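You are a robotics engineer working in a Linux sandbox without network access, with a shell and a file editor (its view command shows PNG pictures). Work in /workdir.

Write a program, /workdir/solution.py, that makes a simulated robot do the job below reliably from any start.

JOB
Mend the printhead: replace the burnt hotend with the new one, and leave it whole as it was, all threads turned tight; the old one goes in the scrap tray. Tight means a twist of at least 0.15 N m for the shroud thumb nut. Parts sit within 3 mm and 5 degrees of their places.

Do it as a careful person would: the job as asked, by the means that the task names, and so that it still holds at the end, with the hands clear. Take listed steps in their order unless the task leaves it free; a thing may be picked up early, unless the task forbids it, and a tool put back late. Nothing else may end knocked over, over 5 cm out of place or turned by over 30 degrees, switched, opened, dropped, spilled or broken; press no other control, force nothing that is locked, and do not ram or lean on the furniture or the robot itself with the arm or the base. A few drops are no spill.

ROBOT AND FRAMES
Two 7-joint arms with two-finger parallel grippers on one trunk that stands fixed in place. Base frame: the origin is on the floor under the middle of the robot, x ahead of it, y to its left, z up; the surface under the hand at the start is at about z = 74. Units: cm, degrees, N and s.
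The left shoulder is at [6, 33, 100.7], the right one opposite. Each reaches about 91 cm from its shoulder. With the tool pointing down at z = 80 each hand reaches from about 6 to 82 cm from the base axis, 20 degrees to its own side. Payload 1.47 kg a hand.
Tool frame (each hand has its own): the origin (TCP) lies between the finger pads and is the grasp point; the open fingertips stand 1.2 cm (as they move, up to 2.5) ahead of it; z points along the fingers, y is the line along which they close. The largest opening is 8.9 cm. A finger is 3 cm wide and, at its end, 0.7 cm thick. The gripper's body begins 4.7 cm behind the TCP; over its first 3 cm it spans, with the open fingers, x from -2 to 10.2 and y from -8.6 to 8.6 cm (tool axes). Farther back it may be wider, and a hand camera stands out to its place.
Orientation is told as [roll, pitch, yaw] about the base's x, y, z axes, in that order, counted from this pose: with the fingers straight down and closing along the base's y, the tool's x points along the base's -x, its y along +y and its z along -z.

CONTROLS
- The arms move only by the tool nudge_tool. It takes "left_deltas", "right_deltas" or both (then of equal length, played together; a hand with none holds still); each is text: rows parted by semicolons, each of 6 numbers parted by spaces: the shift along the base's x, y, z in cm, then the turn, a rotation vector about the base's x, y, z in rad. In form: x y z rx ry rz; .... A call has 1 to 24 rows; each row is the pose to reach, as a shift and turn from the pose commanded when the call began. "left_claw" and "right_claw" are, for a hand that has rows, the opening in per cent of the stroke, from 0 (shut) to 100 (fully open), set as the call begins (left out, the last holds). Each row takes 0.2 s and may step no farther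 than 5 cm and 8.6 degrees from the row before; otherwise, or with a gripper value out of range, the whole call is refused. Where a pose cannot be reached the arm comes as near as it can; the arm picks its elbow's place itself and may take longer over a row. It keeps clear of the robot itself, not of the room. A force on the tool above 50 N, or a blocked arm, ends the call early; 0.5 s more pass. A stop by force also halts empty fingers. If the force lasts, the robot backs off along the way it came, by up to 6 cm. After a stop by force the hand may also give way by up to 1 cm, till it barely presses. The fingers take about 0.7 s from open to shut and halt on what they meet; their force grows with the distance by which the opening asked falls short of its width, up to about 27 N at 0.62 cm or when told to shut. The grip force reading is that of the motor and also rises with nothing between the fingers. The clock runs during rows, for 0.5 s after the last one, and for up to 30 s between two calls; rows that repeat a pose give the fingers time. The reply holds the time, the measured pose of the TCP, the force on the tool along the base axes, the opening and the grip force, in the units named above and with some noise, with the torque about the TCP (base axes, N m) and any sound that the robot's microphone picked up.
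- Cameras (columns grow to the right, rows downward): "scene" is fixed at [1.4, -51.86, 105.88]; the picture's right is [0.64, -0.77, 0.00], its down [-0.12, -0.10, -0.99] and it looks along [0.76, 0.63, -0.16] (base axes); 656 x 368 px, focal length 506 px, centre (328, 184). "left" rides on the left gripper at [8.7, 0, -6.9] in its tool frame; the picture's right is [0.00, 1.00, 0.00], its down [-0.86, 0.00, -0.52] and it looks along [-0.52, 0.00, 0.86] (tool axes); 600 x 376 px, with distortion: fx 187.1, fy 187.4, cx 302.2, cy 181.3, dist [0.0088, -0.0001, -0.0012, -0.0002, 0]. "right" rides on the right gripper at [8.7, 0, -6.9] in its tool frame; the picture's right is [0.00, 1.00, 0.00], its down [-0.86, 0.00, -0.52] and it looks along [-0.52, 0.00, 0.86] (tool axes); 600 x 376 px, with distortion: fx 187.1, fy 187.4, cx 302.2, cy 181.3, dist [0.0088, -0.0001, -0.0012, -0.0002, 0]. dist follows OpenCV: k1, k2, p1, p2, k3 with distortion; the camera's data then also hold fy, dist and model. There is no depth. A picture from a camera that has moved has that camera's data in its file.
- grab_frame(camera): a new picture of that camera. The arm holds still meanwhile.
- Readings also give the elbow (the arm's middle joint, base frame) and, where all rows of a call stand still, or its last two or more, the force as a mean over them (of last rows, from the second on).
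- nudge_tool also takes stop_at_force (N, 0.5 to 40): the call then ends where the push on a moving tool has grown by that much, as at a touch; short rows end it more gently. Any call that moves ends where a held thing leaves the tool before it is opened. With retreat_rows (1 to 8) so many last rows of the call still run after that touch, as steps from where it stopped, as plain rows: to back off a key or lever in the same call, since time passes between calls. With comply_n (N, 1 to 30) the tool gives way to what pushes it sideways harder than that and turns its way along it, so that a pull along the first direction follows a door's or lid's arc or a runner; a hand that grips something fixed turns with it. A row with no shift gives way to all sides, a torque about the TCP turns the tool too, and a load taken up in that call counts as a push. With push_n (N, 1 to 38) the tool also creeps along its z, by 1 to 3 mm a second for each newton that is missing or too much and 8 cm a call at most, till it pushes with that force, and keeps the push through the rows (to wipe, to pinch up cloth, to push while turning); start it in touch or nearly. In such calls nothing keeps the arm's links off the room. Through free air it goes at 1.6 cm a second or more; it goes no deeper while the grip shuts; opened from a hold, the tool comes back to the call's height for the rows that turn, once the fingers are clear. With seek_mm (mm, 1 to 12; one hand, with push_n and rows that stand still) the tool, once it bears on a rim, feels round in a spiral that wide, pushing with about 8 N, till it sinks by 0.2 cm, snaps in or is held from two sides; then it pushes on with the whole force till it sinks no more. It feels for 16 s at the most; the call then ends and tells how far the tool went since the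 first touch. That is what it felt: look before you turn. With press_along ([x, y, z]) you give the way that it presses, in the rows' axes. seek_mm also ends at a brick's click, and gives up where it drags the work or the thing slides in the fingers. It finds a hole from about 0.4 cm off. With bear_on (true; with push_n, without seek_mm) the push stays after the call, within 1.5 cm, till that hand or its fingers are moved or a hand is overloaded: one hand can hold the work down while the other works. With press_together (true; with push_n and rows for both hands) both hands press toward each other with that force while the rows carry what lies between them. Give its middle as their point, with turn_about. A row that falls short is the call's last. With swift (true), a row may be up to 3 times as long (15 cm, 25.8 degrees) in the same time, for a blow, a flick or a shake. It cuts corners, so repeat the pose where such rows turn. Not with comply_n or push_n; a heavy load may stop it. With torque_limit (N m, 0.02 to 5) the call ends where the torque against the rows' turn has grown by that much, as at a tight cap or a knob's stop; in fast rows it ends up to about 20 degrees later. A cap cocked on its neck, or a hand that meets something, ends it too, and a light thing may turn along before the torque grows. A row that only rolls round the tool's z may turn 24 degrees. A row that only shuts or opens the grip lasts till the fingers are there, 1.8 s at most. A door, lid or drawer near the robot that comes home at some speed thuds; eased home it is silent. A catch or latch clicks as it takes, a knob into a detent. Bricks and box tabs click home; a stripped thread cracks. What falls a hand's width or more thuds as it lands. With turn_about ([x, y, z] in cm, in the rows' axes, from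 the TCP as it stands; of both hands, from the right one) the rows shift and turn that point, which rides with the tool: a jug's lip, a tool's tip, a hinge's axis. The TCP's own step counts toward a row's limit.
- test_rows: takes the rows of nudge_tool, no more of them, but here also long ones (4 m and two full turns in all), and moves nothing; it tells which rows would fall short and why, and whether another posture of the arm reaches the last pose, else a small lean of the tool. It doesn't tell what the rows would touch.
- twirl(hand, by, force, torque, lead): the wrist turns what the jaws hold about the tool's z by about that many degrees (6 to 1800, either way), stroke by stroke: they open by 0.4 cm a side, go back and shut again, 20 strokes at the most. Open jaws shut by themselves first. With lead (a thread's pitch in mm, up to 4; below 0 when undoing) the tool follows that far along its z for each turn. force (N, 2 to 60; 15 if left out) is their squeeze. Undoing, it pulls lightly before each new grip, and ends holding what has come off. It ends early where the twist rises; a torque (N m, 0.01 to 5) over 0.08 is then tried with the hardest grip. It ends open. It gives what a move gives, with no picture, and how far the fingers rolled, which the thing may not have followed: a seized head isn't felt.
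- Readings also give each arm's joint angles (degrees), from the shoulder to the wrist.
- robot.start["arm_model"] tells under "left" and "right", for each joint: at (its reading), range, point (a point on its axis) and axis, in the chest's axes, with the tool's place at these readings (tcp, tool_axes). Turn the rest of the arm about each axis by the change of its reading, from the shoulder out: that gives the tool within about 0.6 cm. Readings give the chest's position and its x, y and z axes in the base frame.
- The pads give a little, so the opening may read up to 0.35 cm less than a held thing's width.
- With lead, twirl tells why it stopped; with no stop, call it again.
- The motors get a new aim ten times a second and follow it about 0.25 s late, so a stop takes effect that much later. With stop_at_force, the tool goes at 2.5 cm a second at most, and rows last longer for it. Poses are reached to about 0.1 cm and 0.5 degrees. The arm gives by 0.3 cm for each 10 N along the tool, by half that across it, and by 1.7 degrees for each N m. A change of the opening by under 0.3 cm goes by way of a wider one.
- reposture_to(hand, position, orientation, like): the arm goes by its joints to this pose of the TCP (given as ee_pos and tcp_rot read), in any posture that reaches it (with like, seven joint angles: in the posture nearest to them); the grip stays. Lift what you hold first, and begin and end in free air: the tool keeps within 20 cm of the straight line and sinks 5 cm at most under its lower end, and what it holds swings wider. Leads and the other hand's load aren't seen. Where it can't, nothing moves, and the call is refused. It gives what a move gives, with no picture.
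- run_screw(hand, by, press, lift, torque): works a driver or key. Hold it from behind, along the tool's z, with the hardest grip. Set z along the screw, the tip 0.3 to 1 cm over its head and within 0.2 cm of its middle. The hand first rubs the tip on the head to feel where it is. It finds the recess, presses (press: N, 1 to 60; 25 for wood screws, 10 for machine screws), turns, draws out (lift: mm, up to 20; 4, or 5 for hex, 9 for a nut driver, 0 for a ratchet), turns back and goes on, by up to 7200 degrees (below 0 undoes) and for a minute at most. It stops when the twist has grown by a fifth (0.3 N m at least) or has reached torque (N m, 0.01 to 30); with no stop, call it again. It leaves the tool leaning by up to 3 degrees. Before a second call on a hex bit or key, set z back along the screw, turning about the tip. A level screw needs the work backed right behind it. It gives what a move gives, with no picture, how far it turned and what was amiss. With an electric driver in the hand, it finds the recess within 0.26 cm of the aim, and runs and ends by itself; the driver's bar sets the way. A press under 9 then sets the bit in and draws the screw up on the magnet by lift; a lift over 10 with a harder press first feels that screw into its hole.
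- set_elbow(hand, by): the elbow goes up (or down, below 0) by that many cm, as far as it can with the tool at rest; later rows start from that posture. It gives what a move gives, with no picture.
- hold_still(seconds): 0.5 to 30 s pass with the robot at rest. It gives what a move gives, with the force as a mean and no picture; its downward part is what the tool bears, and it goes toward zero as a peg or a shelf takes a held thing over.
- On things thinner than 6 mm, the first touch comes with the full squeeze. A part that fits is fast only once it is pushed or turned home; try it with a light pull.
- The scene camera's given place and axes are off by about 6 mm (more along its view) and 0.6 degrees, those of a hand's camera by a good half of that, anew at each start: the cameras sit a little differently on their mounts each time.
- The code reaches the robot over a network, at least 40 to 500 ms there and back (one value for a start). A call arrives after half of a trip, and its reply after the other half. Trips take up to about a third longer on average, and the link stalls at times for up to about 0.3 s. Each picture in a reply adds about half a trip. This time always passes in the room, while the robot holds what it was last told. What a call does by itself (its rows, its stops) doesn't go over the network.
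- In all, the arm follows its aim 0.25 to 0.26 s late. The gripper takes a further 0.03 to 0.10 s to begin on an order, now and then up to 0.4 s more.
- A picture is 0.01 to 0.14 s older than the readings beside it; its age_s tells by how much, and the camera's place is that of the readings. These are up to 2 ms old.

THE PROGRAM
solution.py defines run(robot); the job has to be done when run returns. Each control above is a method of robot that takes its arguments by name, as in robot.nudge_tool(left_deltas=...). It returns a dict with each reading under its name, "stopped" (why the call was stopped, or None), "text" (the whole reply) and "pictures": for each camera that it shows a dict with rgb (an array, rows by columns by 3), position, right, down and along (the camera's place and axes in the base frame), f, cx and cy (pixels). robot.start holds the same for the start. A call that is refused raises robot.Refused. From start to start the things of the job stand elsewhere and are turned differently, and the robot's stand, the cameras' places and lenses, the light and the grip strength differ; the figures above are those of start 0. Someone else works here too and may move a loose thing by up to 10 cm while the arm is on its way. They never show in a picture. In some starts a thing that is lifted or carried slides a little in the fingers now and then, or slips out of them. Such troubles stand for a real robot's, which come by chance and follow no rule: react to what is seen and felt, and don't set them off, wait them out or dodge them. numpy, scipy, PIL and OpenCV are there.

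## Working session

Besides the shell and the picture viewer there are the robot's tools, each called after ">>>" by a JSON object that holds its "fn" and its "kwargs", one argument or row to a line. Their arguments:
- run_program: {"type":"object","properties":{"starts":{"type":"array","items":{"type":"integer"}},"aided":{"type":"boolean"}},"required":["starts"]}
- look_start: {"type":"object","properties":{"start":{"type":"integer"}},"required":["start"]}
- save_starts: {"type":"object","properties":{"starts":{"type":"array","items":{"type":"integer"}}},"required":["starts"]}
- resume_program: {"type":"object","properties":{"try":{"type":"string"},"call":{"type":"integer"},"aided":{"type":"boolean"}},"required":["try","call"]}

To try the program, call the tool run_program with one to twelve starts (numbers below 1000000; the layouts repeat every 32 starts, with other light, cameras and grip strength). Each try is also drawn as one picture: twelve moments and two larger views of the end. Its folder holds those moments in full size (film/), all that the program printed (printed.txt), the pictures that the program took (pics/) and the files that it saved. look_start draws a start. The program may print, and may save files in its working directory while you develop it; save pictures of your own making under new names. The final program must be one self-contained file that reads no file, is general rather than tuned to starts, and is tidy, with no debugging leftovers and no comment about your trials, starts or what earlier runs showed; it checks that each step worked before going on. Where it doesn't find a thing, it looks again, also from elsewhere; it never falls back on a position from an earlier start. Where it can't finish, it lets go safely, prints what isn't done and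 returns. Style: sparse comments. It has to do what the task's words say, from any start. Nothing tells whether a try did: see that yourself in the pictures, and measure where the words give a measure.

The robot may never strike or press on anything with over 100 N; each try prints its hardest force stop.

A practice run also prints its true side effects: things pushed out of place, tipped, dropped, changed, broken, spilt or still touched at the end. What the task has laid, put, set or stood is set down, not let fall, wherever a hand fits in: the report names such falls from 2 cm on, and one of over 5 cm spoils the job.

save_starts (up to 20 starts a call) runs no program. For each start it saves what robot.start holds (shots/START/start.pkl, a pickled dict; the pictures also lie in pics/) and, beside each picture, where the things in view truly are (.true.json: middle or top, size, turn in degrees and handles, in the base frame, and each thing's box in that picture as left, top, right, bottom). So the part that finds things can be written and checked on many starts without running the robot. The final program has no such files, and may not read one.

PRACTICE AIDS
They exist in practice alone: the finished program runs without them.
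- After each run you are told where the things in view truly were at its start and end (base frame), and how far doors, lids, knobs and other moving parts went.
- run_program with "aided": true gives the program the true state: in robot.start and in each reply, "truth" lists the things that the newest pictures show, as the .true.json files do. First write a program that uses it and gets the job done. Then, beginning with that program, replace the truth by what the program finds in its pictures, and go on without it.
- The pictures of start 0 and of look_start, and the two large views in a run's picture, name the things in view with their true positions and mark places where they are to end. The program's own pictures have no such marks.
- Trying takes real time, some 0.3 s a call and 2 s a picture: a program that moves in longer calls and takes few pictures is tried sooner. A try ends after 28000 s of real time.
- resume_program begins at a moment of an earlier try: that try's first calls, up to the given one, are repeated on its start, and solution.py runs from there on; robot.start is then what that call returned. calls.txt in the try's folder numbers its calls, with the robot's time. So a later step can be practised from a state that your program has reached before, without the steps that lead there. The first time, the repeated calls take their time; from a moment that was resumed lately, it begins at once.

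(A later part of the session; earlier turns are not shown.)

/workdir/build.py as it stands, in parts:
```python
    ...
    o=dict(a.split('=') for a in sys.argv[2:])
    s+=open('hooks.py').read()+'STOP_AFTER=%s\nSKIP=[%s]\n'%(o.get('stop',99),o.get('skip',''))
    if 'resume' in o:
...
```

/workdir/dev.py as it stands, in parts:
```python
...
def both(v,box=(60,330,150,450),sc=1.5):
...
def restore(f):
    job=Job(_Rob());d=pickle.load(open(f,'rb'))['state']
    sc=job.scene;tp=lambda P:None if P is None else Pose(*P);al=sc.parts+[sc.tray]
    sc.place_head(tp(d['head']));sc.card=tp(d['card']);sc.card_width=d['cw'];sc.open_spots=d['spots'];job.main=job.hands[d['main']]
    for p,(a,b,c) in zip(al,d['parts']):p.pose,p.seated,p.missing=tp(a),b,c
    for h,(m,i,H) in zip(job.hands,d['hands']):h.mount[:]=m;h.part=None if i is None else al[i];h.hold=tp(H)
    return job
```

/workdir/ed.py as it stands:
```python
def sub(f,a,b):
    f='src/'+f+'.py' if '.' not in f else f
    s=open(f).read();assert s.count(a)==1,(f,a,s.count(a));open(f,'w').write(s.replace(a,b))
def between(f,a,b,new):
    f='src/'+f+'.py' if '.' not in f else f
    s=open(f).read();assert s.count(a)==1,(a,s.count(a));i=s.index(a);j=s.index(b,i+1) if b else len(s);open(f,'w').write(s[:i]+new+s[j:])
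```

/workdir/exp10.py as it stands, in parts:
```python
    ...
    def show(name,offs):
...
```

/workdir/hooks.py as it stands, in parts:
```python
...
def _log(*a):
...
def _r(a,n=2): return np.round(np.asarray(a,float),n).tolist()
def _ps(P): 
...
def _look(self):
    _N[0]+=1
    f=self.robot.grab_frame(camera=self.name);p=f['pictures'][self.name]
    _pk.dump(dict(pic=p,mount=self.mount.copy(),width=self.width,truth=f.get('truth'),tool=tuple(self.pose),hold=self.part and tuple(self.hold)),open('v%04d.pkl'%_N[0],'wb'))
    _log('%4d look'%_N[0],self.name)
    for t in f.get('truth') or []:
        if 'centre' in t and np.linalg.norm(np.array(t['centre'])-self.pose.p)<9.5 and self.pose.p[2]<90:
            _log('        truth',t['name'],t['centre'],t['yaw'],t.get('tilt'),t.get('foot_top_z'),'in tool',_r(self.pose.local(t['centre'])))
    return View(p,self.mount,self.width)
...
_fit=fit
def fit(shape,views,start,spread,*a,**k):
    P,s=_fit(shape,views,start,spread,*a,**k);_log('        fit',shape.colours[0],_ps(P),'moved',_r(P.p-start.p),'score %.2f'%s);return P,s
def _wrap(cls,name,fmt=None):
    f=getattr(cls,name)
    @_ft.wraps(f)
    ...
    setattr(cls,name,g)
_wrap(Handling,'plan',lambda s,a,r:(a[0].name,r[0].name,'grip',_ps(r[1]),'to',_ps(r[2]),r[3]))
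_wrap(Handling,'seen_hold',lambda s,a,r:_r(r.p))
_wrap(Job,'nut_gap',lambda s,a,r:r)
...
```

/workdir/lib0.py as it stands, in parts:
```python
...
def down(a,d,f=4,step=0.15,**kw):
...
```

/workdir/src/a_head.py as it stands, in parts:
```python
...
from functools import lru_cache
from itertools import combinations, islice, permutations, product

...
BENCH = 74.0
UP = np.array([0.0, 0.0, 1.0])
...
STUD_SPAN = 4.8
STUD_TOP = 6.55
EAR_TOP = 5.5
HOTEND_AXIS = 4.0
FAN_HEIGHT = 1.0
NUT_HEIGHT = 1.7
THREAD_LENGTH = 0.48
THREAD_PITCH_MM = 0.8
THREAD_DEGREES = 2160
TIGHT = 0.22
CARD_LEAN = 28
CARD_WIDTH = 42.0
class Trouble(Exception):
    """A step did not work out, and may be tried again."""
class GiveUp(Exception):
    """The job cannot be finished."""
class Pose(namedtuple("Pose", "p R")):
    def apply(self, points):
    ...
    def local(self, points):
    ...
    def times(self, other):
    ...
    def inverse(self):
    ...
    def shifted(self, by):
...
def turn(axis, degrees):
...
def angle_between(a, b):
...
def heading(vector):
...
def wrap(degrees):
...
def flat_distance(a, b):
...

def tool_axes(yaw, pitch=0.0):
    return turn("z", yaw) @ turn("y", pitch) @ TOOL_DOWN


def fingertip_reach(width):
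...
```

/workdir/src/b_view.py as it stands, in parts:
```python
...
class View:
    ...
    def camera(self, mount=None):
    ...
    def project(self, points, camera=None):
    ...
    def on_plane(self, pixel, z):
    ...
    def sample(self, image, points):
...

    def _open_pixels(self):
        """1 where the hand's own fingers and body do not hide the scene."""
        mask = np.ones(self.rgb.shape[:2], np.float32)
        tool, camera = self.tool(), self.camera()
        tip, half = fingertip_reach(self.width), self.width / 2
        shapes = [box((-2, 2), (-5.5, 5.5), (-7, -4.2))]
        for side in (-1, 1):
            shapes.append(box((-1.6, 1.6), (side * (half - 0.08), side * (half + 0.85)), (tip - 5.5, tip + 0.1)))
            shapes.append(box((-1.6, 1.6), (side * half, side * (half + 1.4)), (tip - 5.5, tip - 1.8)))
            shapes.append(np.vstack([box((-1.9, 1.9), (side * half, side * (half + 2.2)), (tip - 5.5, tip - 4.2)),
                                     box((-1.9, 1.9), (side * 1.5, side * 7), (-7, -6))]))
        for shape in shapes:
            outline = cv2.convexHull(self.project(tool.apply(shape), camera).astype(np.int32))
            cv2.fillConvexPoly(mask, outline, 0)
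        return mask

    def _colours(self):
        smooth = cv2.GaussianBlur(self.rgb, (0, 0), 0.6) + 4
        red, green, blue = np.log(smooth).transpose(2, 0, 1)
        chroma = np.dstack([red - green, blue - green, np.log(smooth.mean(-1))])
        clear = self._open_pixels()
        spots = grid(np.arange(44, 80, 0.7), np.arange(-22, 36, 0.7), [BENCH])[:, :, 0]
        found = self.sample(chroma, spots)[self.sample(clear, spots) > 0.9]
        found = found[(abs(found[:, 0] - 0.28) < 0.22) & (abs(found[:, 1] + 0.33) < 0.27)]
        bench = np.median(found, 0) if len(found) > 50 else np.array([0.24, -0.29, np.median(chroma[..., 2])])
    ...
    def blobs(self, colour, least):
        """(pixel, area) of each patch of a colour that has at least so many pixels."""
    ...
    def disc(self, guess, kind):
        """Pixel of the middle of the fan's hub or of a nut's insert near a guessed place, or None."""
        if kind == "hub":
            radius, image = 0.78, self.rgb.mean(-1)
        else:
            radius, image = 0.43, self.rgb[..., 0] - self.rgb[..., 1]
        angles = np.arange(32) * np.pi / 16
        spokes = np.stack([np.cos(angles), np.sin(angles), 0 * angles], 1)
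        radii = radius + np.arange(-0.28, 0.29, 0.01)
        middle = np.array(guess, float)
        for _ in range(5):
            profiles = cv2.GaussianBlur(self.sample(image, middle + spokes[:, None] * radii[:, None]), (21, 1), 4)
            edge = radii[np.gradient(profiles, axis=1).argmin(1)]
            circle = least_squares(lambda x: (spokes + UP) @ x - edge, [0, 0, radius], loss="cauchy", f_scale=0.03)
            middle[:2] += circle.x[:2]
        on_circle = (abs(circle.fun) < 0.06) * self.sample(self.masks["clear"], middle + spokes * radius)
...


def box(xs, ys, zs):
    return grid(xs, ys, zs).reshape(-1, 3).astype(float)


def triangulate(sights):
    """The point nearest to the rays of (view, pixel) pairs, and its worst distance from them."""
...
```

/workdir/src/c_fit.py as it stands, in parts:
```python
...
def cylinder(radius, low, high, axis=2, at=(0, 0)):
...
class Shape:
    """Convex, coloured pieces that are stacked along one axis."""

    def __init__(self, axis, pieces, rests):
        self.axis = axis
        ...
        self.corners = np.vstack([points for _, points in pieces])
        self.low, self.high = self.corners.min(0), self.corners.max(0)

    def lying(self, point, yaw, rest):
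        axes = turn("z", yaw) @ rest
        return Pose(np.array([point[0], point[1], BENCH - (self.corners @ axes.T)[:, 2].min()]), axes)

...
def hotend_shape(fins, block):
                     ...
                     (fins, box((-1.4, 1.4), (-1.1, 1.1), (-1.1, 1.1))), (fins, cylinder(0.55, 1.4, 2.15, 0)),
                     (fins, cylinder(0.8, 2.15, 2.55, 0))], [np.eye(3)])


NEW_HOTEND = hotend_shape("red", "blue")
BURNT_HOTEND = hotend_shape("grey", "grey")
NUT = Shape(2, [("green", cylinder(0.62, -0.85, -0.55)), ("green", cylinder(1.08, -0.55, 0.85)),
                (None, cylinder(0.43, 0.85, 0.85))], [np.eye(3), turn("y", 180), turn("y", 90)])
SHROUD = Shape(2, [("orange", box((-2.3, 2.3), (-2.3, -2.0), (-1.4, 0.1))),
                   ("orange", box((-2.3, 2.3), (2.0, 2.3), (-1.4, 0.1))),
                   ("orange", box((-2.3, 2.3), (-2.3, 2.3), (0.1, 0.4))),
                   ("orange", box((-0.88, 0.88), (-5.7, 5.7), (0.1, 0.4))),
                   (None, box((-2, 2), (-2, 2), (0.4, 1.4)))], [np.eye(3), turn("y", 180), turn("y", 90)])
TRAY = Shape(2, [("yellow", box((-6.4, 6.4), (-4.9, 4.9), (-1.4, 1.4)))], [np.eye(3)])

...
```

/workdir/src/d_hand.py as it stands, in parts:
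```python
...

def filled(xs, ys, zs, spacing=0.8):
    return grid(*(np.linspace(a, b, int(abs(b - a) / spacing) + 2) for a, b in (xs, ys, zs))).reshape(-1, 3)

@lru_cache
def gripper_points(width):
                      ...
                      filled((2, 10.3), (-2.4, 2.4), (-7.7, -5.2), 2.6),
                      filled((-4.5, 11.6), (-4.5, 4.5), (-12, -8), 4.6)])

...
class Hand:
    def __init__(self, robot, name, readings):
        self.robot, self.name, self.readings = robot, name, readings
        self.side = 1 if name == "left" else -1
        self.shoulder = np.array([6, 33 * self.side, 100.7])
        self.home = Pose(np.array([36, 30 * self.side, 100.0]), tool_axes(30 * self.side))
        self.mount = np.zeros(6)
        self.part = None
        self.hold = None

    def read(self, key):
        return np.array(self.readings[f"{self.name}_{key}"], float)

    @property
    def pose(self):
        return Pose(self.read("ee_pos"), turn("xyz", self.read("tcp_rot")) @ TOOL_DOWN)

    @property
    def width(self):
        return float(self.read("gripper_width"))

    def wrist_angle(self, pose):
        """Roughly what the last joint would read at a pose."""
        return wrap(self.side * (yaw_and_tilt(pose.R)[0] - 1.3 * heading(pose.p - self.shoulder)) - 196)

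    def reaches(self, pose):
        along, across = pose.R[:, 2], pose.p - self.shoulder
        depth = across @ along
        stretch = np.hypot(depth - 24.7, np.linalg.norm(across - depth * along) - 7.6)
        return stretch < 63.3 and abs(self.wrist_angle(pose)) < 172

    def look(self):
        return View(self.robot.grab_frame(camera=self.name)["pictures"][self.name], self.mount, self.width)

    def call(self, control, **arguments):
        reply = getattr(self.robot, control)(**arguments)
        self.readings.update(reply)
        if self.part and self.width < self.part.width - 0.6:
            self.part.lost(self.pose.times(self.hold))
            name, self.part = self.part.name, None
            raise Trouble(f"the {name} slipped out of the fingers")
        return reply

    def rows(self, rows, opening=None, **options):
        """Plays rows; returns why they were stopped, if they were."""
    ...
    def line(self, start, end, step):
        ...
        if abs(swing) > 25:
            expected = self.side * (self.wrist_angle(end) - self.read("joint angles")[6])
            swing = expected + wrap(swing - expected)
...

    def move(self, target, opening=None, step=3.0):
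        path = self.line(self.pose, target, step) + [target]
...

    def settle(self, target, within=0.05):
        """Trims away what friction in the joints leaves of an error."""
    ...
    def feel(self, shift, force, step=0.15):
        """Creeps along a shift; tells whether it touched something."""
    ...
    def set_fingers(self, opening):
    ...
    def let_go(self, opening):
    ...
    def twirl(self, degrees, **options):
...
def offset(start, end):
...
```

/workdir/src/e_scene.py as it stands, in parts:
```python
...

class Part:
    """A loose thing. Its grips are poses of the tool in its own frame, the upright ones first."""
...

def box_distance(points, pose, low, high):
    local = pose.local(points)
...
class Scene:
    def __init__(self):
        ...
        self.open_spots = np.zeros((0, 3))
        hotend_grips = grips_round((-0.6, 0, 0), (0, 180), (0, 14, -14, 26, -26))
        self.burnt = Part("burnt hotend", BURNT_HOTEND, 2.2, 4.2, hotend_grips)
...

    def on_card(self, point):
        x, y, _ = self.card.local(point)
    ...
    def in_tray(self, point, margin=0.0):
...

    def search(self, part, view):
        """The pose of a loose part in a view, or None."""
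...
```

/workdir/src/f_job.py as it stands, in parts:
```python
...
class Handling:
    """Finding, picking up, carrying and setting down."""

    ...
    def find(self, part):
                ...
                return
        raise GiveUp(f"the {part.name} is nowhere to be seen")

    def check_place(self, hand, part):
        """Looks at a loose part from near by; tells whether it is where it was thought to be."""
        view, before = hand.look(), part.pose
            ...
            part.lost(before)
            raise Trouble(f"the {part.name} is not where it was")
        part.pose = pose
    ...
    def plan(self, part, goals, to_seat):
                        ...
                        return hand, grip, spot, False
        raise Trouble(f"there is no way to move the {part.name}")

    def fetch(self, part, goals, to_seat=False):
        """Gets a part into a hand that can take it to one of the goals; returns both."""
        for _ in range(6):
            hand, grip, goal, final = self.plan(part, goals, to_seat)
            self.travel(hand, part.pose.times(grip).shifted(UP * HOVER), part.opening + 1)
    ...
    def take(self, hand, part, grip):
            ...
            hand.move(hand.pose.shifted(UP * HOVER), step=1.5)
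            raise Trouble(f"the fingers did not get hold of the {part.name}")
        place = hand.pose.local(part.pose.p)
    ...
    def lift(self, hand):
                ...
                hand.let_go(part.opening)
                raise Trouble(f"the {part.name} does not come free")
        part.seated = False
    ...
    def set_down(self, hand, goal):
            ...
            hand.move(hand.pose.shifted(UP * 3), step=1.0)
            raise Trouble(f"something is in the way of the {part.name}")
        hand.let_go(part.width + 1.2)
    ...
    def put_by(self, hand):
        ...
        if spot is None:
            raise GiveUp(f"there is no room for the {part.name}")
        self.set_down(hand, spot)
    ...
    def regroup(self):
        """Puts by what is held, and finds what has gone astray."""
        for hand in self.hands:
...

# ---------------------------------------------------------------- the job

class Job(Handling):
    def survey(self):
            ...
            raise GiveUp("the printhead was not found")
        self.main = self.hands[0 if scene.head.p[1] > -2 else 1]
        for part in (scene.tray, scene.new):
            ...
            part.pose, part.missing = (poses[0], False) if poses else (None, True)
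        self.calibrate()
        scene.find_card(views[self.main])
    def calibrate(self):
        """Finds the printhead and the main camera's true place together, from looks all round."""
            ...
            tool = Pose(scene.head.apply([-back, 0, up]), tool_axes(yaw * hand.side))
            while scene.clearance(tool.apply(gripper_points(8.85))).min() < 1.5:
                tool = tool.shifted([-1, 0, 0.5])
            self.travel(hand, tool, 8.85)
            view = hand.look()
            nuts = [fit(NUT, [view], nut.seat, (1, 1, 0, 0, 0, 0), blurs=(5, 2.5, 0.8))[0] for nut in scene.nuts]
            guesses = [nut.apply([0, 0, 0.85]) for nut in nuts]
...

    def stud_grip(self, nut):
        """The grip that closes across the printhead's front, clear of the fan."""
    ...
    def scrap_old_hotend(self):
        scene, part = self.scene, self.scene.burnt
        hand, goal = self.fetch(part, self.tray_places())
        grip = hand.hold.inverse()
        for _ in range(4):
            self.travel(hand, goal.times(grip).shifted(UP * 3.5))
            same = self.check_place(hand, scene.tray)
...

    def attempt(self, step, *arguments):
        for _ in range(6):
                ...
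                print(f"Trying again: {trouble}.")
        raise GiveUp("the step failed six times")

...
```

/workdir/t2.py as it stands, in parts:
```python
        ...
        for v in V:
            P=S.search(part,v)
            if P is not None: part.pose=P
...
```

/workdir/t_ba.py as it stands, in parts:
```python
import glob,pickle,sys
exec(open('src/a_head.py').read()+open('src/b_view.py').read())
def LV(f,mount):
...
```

View /workdir/v/a.png

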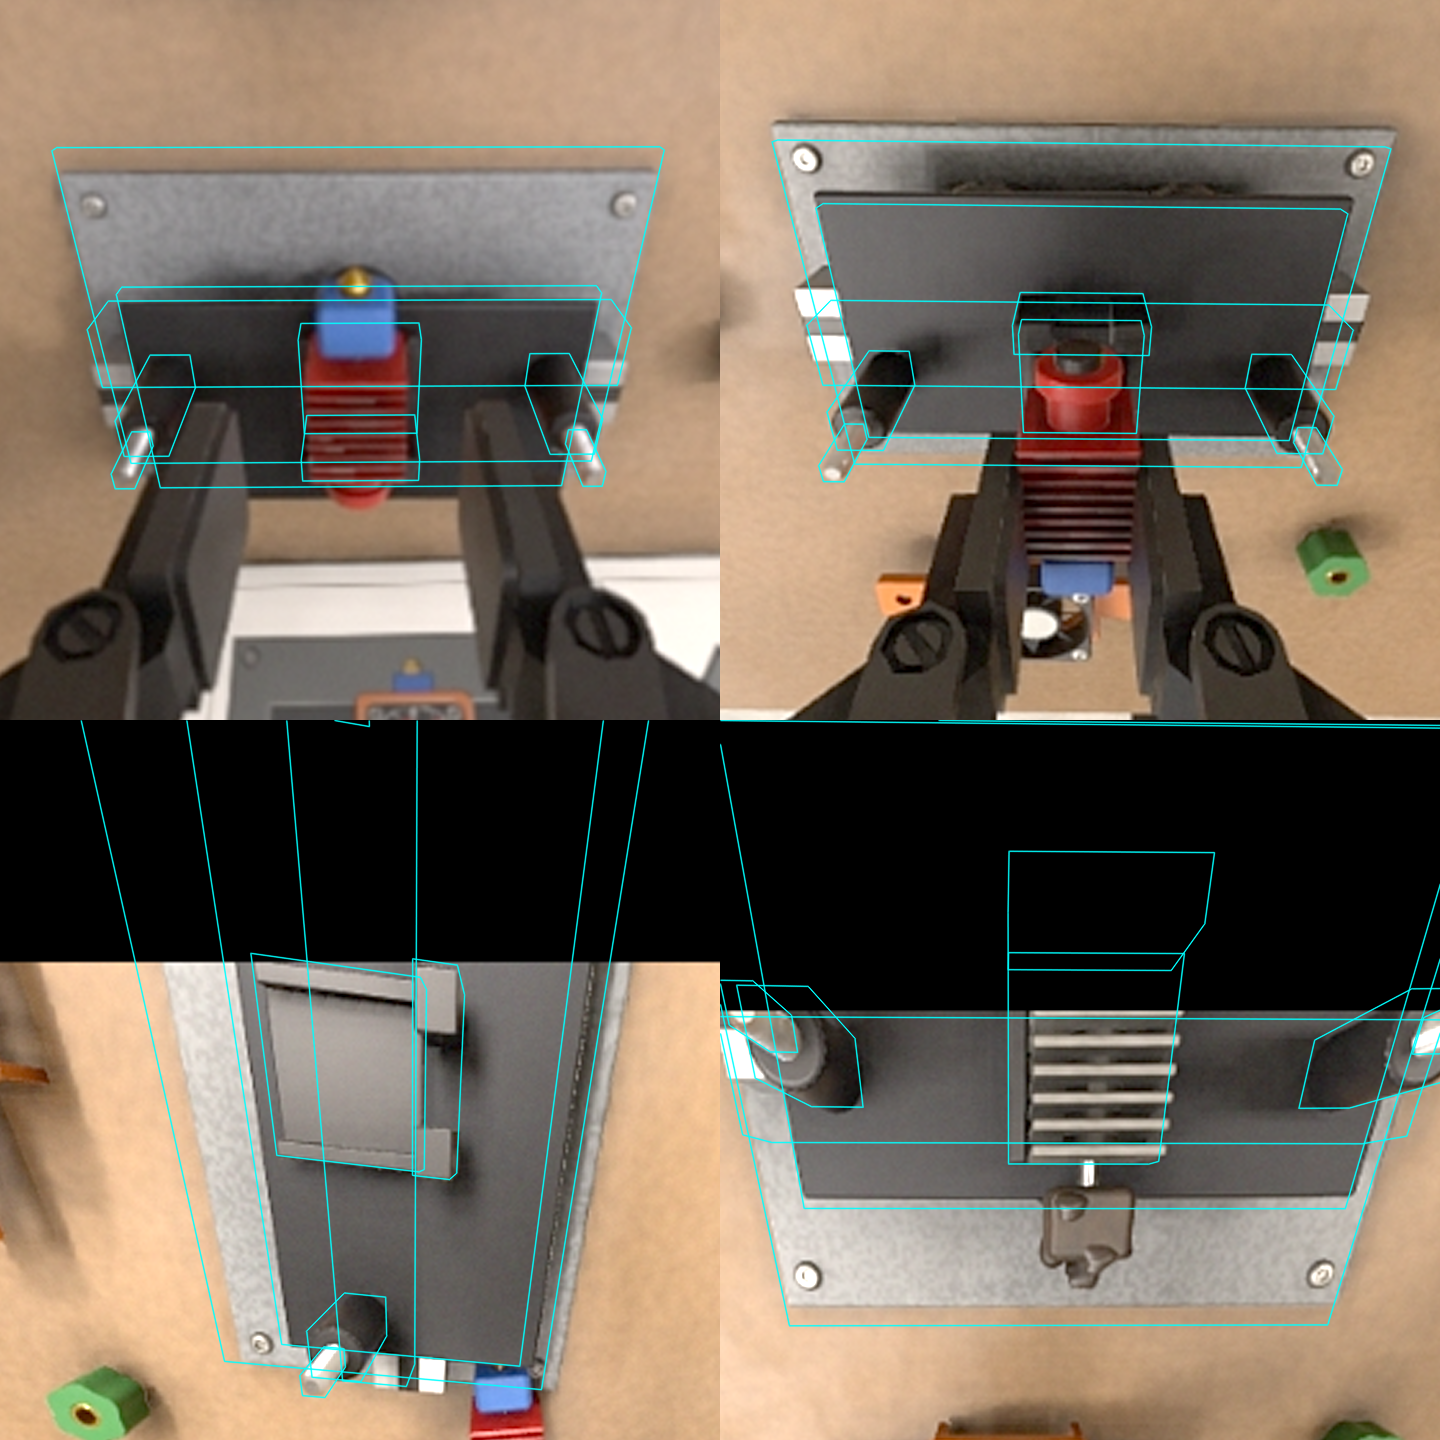

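```bash
cd /workdir && cp -r src src_v1 && python3 - <<'E'
from ed import *
sub('a_head','FAN_HEIGHT = 1.0\nNUT_HEIGHT = 1.7\n','')
sub('a_head','from itertools import combinations, islice, permutations, product','from itertools import combinations, islice, permutations, product')
sub('b_view','self.rgb[..., 0] - self.rgb[..., 1]','self.rgb @ np.float32([2, -1, -1])')
sub('b_view','''            outline = cv2.convexHull(self.project(tool.apply(shape), camera).astype(np.int32))
            cv2.fillConvexPoly(mask, outline, 0)
        return mask
''','''            outline = cv2.convexHull(self.project(tool.apply(shape), camera).astype(np.int32))
            cv2.fillConvexPoly(mask, outline, 0)
        return mask
''')
between('b_view','    def _open_pixels','    def _colours','''    def covered(self, solids):
        """1 where any of some convex solids, given by their corners, would show."""
        mask = np.zeros(self.rgb.shape[:2], np.float32)
        for corners in solids:
            cv2.fillConvexPoly(mask, cv2.convexHull(self.project(corners).astype(np.int32)), 1)
        return mask

    def _open_pixels(self):
        """1 where the hand's own fingers and body do not hide the scene."""
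        tip, half = fingertip_reach(self.width), self.width / 2
        solids = [box((-2, 2), (-5.5, 5.5), (-7, -4.2))]
        for side in (-1, 1):
            solids.append(box((-1.6, 1.6), (side * (half - 0.08), side * (half + 0.85)), (tip - 5.5, tip + 0.1)))
            solids.append(box((-1.6, 1.6), (side * half, side * (half + 1.4)), (tip - 5.5, tip - 1.8)))
            solids.append(np.vstack([box((-1.9, 1.9), (side * half, side * (half + 2.2)), (tip - 5.5, tip - 4.2)),
                                     box((-1.9, 1.9), (side * 1.5, side * 7), (-7, -6))]))
        return 1 - self.covered(map(self.tool().apply, solids))

''')
sub('c_fit','''    def lying(self, point, yaw, rest):
        axes = turn("z", yaw) @ rest
''','''    def lying(self, point, yaw, rest=0):
        axes = turn("z", yaw) @ turn("y", -rest)
''')
sub('c_fit','''    """Convex, coloured pieces that are stacked along one axis."""

    def __init__(self, axis, pieces, rests):''','''    """Convex, coloured pieces stacked along one axis. Rests are its ways of lying: turns about its y."""

    def __init__(self, axis, pieces, rests=(0,)):''')
sub('c_fit','''        self.low, self.high = self.corners.min(0), self.corners.max(0)
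''','''        self.boxes = [(points.min(0), points.max(0)) for _, points in pieces if np.ptp(points, axis=0).all()]
        self.points = np.vstack([filled(*zip(low, high)) for low, high in self.boxes])
        self.area = np.prod(np.ptp(self.corners, axis=0)[:2])
''')
sub('c_fit','(fins, cylinder(0.8, 2.15, 2.55, 0))], [np.eye(3)])','(fins, cylinder(0.8, 2.15, 2.55, 0))])')
sub('c_fit','''                (None, cylinder(0.43, 0.85, 0.85))], [np.eye(3), turn("y", 180), turn("y", 90)])''','''                (None, cylinder(0.43, 0.85, 0.85)), (None, cylinder(0.3, -0.85, -0.85))], (0, 90, 180))''')
sub('c_fit','(0.4, 1.4)))], [np.eye(3), turn("y", 180), turn("y", 90)])','(0.4, 1.4)))], (0, 90, 180))')
sub('c_fit','(-1.4, 1.4)))], [np.eye(3)])','(-1.4, 1.4)))])')
s=open('src/d_hand.py').read();i=s.index('def filled');j=s.index('@lru_cache');fl=s[i:j]
open('src/d_hand.py','w').write(s[:i]+s[j:])
s=open('src/b_view.py').read();i=s.index('def box(');j=s.index('def triangulate');bx=s[i:j]
open('src/b_view.py','w').write(s[:i]+s[j:])
sub('a_head','def tool_axes',bx+fl+'def tool_axes')
sub('d_hand','''                      filled((-4.5, 11.6), (-4.5, 4.5), (-12, -8), 4.6)])''','''                      filled((-4.5, 11.6), (-4.5, 4.5), (-12, -8), 4.6),
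                      box((-4.5, 4.5), (-4.5, 4.5), (-29, -23, -17))])''')
sub('d_hand','''        return stretch < 63.3 and abs(self.wrist_angle(pose)) < 172''','''        natural = along[2] < -0.75 or abs(wrap(heading(along) - heading(across))) < 35
        return natural and 25 < stretch < 63.3 and abs(self.wrist_angle(pose)) < 168''')
between('d_hand','        if self.part and self.width','        return reply','''        if self.part and (self.width < 0.9 or "left the tool" in (reply["stopped"] or "")):
            part, self.part = self.part, None
            part.lose(self.pose.times(self.hold))
            raise Trouble(f"the {part.name} slipped out of the fingers")
''')
between('d_hand','    def move(self','    def settle','''    def follow(self, path, opening=None):
        path = path + path[-1:]
        for first in range(0, len(path), 20):
            start = self.pose
            poses = self.line(start, path[first], 4.5) + path[first + 1:first + 20]
            if len(poses) > 24:
                raise Trouble(f"the {self.name} hand does not get to its place")
            stopped = self.rows([offset(start, pose) for pose in poses], opening)
            if stopped and "force" in stopped:
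                raise Trouble(f"the {self.name} hand met something")

    def move(self, target, opening=None, step=1.2):
        self.follow(self.line(self.pose, target, step), opening)

    def rise(self, by, opening=None):
        self.move(self.pose.shifted(UP * by), opening)

''')
sub('d_hand','''    def look(self):''','''    def outline(self, opening=0.0):
        """Points on the hand and what it holds, in the tool's frame."""
        points = gripper_points(round(max(self.width, opening), 1))
        return np.vstack([points, self.hold.apply(self.part.shape.points)]) if self.part else points

    def look(self):''')

between('e_scene','class Part:','def box_distance','''Grip = namedtuple("Grip", "pose width rest lean offset")


def make_grips(rests, middle=0.0, flips=(0,)):
    """Poses of the tool in a part's frame, closing along the part's y.

    rests: for each way of lying, the width to grip, the level for the fingertips and the least for their corners.
    """
    grips = []
    for (rest, (width, level, least)), flip in product(rests.items(), flips):
        for lean, aside in [(0, 0), (14, 0), (-14, 0), (25, 0), (-25, 0), (0, 0.9), (0, -0.9)]:
            tips = turn("y", rest) @ [middle + aside, 0, max(level, least + 1.5 * abs(np.sin(np.radians(lean))))]
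            axes = tool_axes(0, rest + lean) @ turn("z", flip)
            grips.append(Grip(Pose(tips - fingertip_reach(width) * axes[:, 2], axes), width, rest, lean, aside))
    return grips


class Part:
    """A loose thing. Its first grip is the one that it is seated with."""

    def __init__(self, name, shape, grips=(), turns=(np.eye(3),), mark=None, tipping=0):
        self.name, self.shape, self.grips, self.turns = name, shape, grips, turns
        self.mark, self.tipping = mark, tipping
        self.pose = None
        self.seat = None
        self.seated = False
        self.missing = False
        self.failed = []

    def lose(self, last_seen):
        self.pose, self.seated, self.missing = last_seen, False, True

    def alike(self, pose):
        """The poses that it may be taken to have: by its symmetry, or since the fingers will turn it so."""
        return [Pose(pose.p, pose.R @ axes) for axes in self.turns]

    def by_mark(self, view, pose):
        """An upright pose, made exact by the round mark on the part's top; None if that is not seen."""
        if self.mark is None or pose.R[2, 2] < 0.97:
            return None
        kind, height = self.mark
        mark = pose.apply([0, 0, height])
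        pixel = view.disc(mark, kind)
        return None if pixel is None else pose.shifted(view.on_plane(pixel, mark[2]) - mark)


def make_hotend(name, shape):
    return Part(name, shape, make_grips({0: (2.2, -0.26, -0.8)}, -0.6, (0, 180)), [turn("x", a) for a in (0, 13, -13)])


def make_nut():
    rests = {0: (2.2, -0.31, -0.55), 90: (2.2, -0.35, -0.75), -90: (2.2, -0.35, -0.75), 180: (2.2, -0.4, -0.58)}
    return Part("thumb nut", NUT, make_grips(rests), [turn("z", a) for a in range(0, 360, 30)], ("insert", 0.85), 50)


def make_shroud():
    rests = {0: (4.0, 0.55, 0.55), 90: (4.6, 1.15, 0.8), -90: (4.6, 1.15, 0.8), 180: (4.6, 0.2, 0.0)}
    return Part("fan shroud", SHROUD, make_grips(rests), [turn("z", a) for a in (0, 180)], ("hub", 1.34), 62)


HEAD_BOXES = [((-4.4, -7.5, -2), (5.5, 7.5, 0.35)), ((0, -7, 0), (2.2, 7, 2.1)), ((-1.9, -5.9, 2.1), (4.3, 5.9, 2.65)),
              ((-1.4, -1.45, 2.5), (1.4, 1.45, 3.3)), ((1.4, -1.45, 2.5), (2.1, 1.45, 4.3))]
HEAD_BOXES += [((-r, y - r, 2.5), (r, y + r, top)) for y in (STUD_SPAN, -STUD_SPAN) for r, top in ((0.5, 5.2), (0.2, STUD_TOP))]
TRAY_BOXES = [((-6.5, -5, -3), (6.5, 5, TRAY_FLOOR - 1.4))]
TRAY_BOXES += [((x - 0.4, -5, -3), (x + 0.4, 5, 1.4)) for x in (-6.2, 6.2)]
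TRAY_BOXES += [((-6.5, y - 0.4, -3), (6.5, y + 0.4, 1.4)) for y in (-4.7, 4.7)]


''')
sub('a_head','CARD_LEAN = 28','TRAY_FLOOR = 0.4\nCARD_LEAN = 28')
between('e_scene','        hotend_grips = ','    def on_card','''        self.side = 1
        self.burnt = make_hotend("burnt hotend", BURNT_HOTEND)
        self.new = make_hotend("new hotend", NEW_HOTEND)
        self.shroud = make_shroud()
        self.nuts = [make_nut(), make_nut()]
        self.tray = Part("scrap tray", TRAY)
        self.parts = [self.burnt, self.new, self.shroud, *self.nuts]

    def place_head(self, head):
        """Sets the printhead's frame, and with it the seats of its parts."""
        self.head = head
        seats = [(0, HOTEND_AXIS, 0), (0, HOTEND_AXIS, 0), (0, EAR_TOP - 0.4, 0),
                 (STUD_SPAN, EAR_TOP + 0.85, 90), (-STUD_SPAN, EAR_TOP + 0.85, 90)]
        for part, (y, z, yaw) in zip(self.parts, seats):
            part.seat = Pose(head.apply([0, y, z]), head.R @ turn("z", yaw * self.side))
            if part is not self.new:
                part.pose, part.seated = part.seat, True

    def obstacles(self, without=None):
        card = Pose(self.card.p, self.card.R @ turn("y", CARD_LEAN))
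        boxes = [(card, (0, -self.card_width / 2 - 1, -3), (8, self.card_width / 2 + 1, 31))]
        boxes += [(self.head, *limits) for limits in HEAD_BOXES]
        for part in self.parts + [self.tray]:
            if part is not without and part.pose is not None and not part.missing:
                boxes += [(part.pose, *limits) for limits in (TRAY_BOXES if part is self.tray else part.shape.boxes)]
        return boxes

    def clearance(self, points, without=None):
        return np.min([box_distance(points, *solid) for solid in self.obstacles(without)], axis=0)

    def room(self, points, without=None):
        """How near any of the points comes to anything but the bench."""
        middle = points.mean(0)
        radius = np.linalg.norm(points - middle, axis=1).max() + 3
        near = [solid for solid in self.obstacles(without) if box_distance(middle, *solid) < radius]
        return min([3.0] + [box_distance(points, *solid).min() for solid in near])

    def at_head(self, part, pose=None):
        """Whether a part may be lying on the printhead or against it."""
        pose = pose or part.pose
        return box_distance(pose.apply(part.shape.corners), self.head, (-4.4, -7.5, -2), (5.5, 7.5, 12)).min() < 0.4

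''')
between('e_scene','    def search(self',None,'''    def sightings(self, part, view):
        """Places on the bench's level behind patches of the part's colour, the likeliest first."""
        others = [other for other in self.parts if other is not part and other.shape is part.shape and not other.missing]
        points = []
        for pixel, area in view.blobs(part.shape.colours[-1], 20):
            point = view.on_plane(pixel, BENCH + 1.1)
            size = area * (np.linalg.norm(point - view.camera().p) / view.focal[0]) ** 2 / part.shape.area
            taken = any(np.linalg.norm(view.project(other.pose.p) - pixel) < np.sqrt(area) for other in others)
            if 0.08 < size < 9 and not taken and not self.on_card(point) and flat_distance(point, self.head.p) < 45:
                far = 0 if part.pose is None else flat_distance(point, part.pose.p)
                points.append((far / 10 + abs(np.log(size / 0.9)), pixel, point))
        return [(pixel, point) for _, pixel, point in sorted(points, key=lambda item: item[0])[:4]]

    def match(self, part, views, point, rest):
        """The part's best pose near a point, lying flat in a given way, and its score."""
        floor = TRAY_FLOOR if part is not self.tray and self.in_tray(point) else 0
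        starts = [part.shape.lying(point, yaw, rest).shifted(UP * floor) for yaw in range(0, 360, 45)]
        rough = [fit(part.shape, views, start, (1.5, 1.5, 0, 0, 0, 25), blurs=(3,)) for start in starts]
        return fit(part.shape, views, max(rough, key=lambda result: result[1])[0], (1, 1, 0, 0, 0, 15))

    def search(self, part, views):
        """The pose of an upright part in any one of some views, or None."""
        found = []
        for view in views:
            for _, point in self.sightings(part, view):
                pose, score = self.match(part, [view], point, 0)
                shown = view.sample(view.masks["clear"], pose.apply(part.shape.points)).mean()
                if score > 0.55:
                    found.append((score + 0.5 * shown, pose))
        return max(found, key=lambda item: item[0])[1] if found else None

    def recognise(self, part, views, point):
        """The pose of a part that may lie in any way, from views of it from several sides; or None."""
        sights = []
        for view in views:
            pixels = [pixel for pixel, _ in self.sightings(part, view)]
            if pixels:
                sights.append((view, min(pixels, key=lambda pixel: np.linalg.norm(pixel - view.project(point)))))
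        if len(sights) < 2:
            return None
        point = triangulate(sights)[0]
        found = []
        for rest in part.shape.rests:
            if point[2] < BENCH + 3.2:
                found.append(self.match(part, views, point, rest))
            if self.at_head(part, Pose(point, np.eye(3))) or self.in_tray(point, 2):
                starts = [Pose(point, part.shape.lying(point, yaw, rest).R) for yaw in range(0, 360, 45)]
                rough = [fit(part.shape, views, start, (1, 1, 1, 20, 20, 25), blurs=(3,)) for start in starts]
                pose, score = fit(part.shape, views, max(rough, key=lambda result: result[1])[0], (1, 1, 1, 20, 20, 20))
                found.append((pose, score - 0.03))
        ranks = [score + 0.2 * np.mean([part.by_mark(view, pose) is not None for view in views]) for pose, score in found]
        return found[np.argmax(ranks)][0] if found and max(ranks) > 0.3 else None
''')
E
cat > src/f_handling.py <<'E'


# ---------------------------------------------------------------- handling

HOVER = 4.5
LOOKOUTS = [(52, 16, 99, 10, -20), (56, 24, 96, 25, -25), (45, 13, 102, 10, -10)]
Pick = namedtuple("Pick", "cost hand pose grip")


def opening_for(grip):
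    return min(grip.width + 2.0, 1.4 * max(grip.width, 3.0))


class Handling:
    """Finding, picking up, carrying and setting down."""

    def __init__(self, robot):
        readings = dict(robot.start)
        self.hands = [Hand(robot, name, readings) for name in ("left", "right")]
        self.scene = Scene()

    @property
    def main(self):
        """The hand on the printhead's side; its camera is the calibrated one."""
        return self.hands[0 if self.scene.side > 0 else 1]

    def travel(self, hand, target, opening=None):
        """Goes to a pose over whatever lies between; what is carried stays low."""
        for other in self.hands:
            if other is not hand and np.linalg.norm(other.pose.p - other.home.p) > 3 and target is not hand.home:
                self.travel(other, other.home)
        start, step = hand.pose, 1.3 if hand.part else 2.5
        if flat_distance(start.p, target.p) < 0.8 and angle_between(start.R, target.R) < 6:
            return hand.move(target, opening)
        points, line = hand.outline(opening or 0), [start] + hand.line(start, target, step)
        heights = []
        for pose in line:
            height = min(start.p[2], target.p[2]) if hand.part else pose.p[2]
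            height = max(height, BENCH + 3.1 - (points @ pose.R[2]).min())
            around = pose.apply(points) - UP * pose.p[2]
            while height < BENCH + 27 and self.scene.room(around + UP * height, hand.part) < 0.9:
                height += 0.4
            heights.append(height)
        heights = np.maximum(heights, np.maximum(heights[1:] + heights[-1:], heights[:1] + heights[:-1]))
        heights = np.minimum(np.maximum.accumulate(heights), np.maximum.accumulate(heights[::-1])[::-1])
        corners = [start] + [pose.shifted(UP * (height - pose.p[2])) for pose, height in zip(line, heights)] + [target]
        path = [pose for a, b in zip(corners, corners[1:]) for pose in hand.line(a, b, step * 1.2)]
        hand.follow(path, opening)

    def lookout(self, hand, number):
        x, y, z, yaw, pitch = LOOKOUTS[number]
        return Pose(np.array([x, y * hand.side, z], float), tool_axes(yaw * hand.side, pitch))

    def viewpoints(self, point, distances):
        """Up to three poses of the main hand that look down at a point from different sides."""
        hand, chosen = self.main, []
        sight = np.array([-0.45, 0, 0.89])
        for distance, pitch, yaw in product(distances, (0, -22, 22), range(20, 380, 30)):
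            axes = tool_axes(yaw * hand.side, pitch)
            tool = Pose(point - axes @ (sight * distance + [8.7, 0, -6.9]), axes)
            fresh = all(axes @ sight @ (other.R @ sight) < 0.8 for other in chosen)
            if fresh and hand.reaches(tool) and self.scene.room(tool.apply(gripper_points(8.85))) > 1.5:
                chosen.append(tool)
        now = hand.read("joint angles")[6]
        return sorted(chosen[:3], key=lambda tool: -np.sign(now) * hand.wrist_angle(tool))

    def look_from(self, hand, tool):
        self.travel(hand, tool, 8.85)
        return hand.look()

    def find(self, part):
        """Looks for a part where it was last seen, round the printhead, and from farther off."""
        scene = self.scene
        places = [scene.head.p + UP * 2]
        if part.pose is not None:
            places.insert(0, np.r_[part.pose.p[:2], BENCH + 1])
        posts = [(self.main, tool) for place in places for tool in self.viewpoints(place, (24, 32))]
        posts += [(hand, self.lookout(hand, number)) for number in range(len(LOOKOUTS)) for hand in self.hands]
        for hand, tool in posts:
            view = self.look_from(hand, tool)
            if part is scene.tray:
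                poses = [scene.search(part, [view])]
            else:
                poses = (self.examine(part, view, pixel, point) for pixel, point in scene.sightings(part, view)[:2])
            pose = next((pose for pose in poses if pose is not None), None)
            if pose is not None:
                part.pose, part.missing = pose, False
                return
        raise GiveUp(f"the {part.name} is nowhere to be seen")

    def examine(self, part, view, pixel, point):
        """Looks from all sides at something of the part's colour; returns the part's pose, if that is what it is."""
        for height in (6, 3.5):
            raised = view.on_plane(pixel, BENCH + height)
            if box_distance(raised, self.scene.head, (-3, -6, 0), (4.3, 6, 8)) < 0:
                point = view.on_plane(pixel, BENCH + 4.5)
        views = [self.look_from(self.main, tool) for tool in self.viewpoints(point, (17, 22, 29, 38))]
        return self.scene.recognise(part, views, point)

    def check_place(self, hand, part):
        """Looks at a loose part from near by; tells whether it is where it was thought to be."""
        view, before = hand.look(), part.pose
        pose, score = fit(part.shape, [view], before, (0.7, 0.7, 0, 0, 0, 10))
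        marked = part.by_mark(view, pose)
        if marked is not None:
            pose = marked
        elif part is self.scene.tray or score < 0.45:
            pose = self.scene.search(part, [view]) if part is self.scene.tray else None
        if pose is None:
            part.lose(before)
            raise Trouble(f"the {part.name} is not where it was")
        part.pose = pose
        return flat_distance(pose.p, before.p) < 1.2

    def room_for(self, hand, part, pose, grip):
        """How much room the open hand has on its way down to a grip; below 0 if it cannot get there."""
        tool = pose.times(grip.pose)
        if tool.R[2, 2] > -0.4 or not hand.reaches(tool):
            return -1
        points = tool.apply(gripper_points(opening_for(grip)))
        if points[:, 2].min() < BENCH + 0.15:
            return -1
        return self.scene.room(np.vstack([points, points + UP * 1.2, points + UP * 2.4]), part)

    def picks(self, part):
        """The ways to take hold of a part where it lies, the best first."""
        picks = []
        for hand, pose, grip in product(self.hands, part.alike(part.pose), part.grips):
            tool = pose.times(grip.pose)
            tilt = np.degrees(np.arccos(np.clip(-tool.R[2, 2], -1, 1)))
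            room = self.room_for(hand, part, pose, grip) if tilt < 42 else -1
            if room > 0.05:
                tried = sum(np.linalg.norm(tool.p - other.p) < 0.6 and angle_between(tool.R, other.R) < 12
                            for other in part.failed)
                cost = tilt / 8 + 2 * abs(grip.offset) + 8 * max(0, 0.5 - room) + 4 * tried + (hand is not self.main)
                picks.append(Pick(cost + abs(hand.wrist_angle(tool) + 55) / 250, hand, pose, grip))
        return sorted(picks, key=lambda pick: pick.cost)

    def spots(self, part, pose, rest=0):
        """Poses in which a part may be put by, the handiest from a given pose first."""
        scene, spots = self.scene, self.scene.open_spots
        spots = spots[scene.clearance(spots + UP, part) > 3.9]
        spots = spots[[not scene.in_tray(spot, 1) and scene.card.local(spot)[0] < -8 for spot in spots]]
        yaw = heading(pose.R[:, 1]) - 90
        choices = product(spots, range(-165, 181, 15))
        for spot, swing in sorted(choices, key=lambda c: flat_distance(c[0], pose.p) + abs(c[1]) / 12):
            place = part.shape.lying(spot, yaw + swing, rest)
            if scene.room(place.apply(part.shape.corners), part) > 2.9:
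                yield place

    def plan(self, part, goals, suits):
        """A pick and where to take the part: to a goal, or else to a spot from which it can get there."""
        ends = []
        for hand, grip in product(self.hands, part.grips):
            if suits(hand, grip):
                goal = next((goal for goal in goals if self.room_for(hand, part, goal, grip) > 0.35), None)
                if goal is not None:
                    ends.append((hand, grip, goal))
        picks = self.picks(part)
        lies_well = part.seated or not self.scene.at_head(part)
        for pick, (hand, grip, goal) in product(picks if lies_well else (), ends):
            if pick.hand is hand and pick.grip is grip and pick.cost < picks[0].cost + 4.5:
                return pick, goal, True
        for pick in picks[:8] if ends else ():
            onward = [(hand, grip) for hand, grip, _ in ends if abs(grip.rest) == abs(pick.grip.rest)]
            onward = sorted(onward, key=lambda way: abs(way[1].lean))[:4]
            for spot in islice(self.spots(part, pick.pose, pick.grip.rest), 2500):
                if self.room_for(pick.hand, part, spot, pick.grip) > 0.5 and (not onward or any(
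                        self.room_for(hand, part, pose, grip) > 0.5
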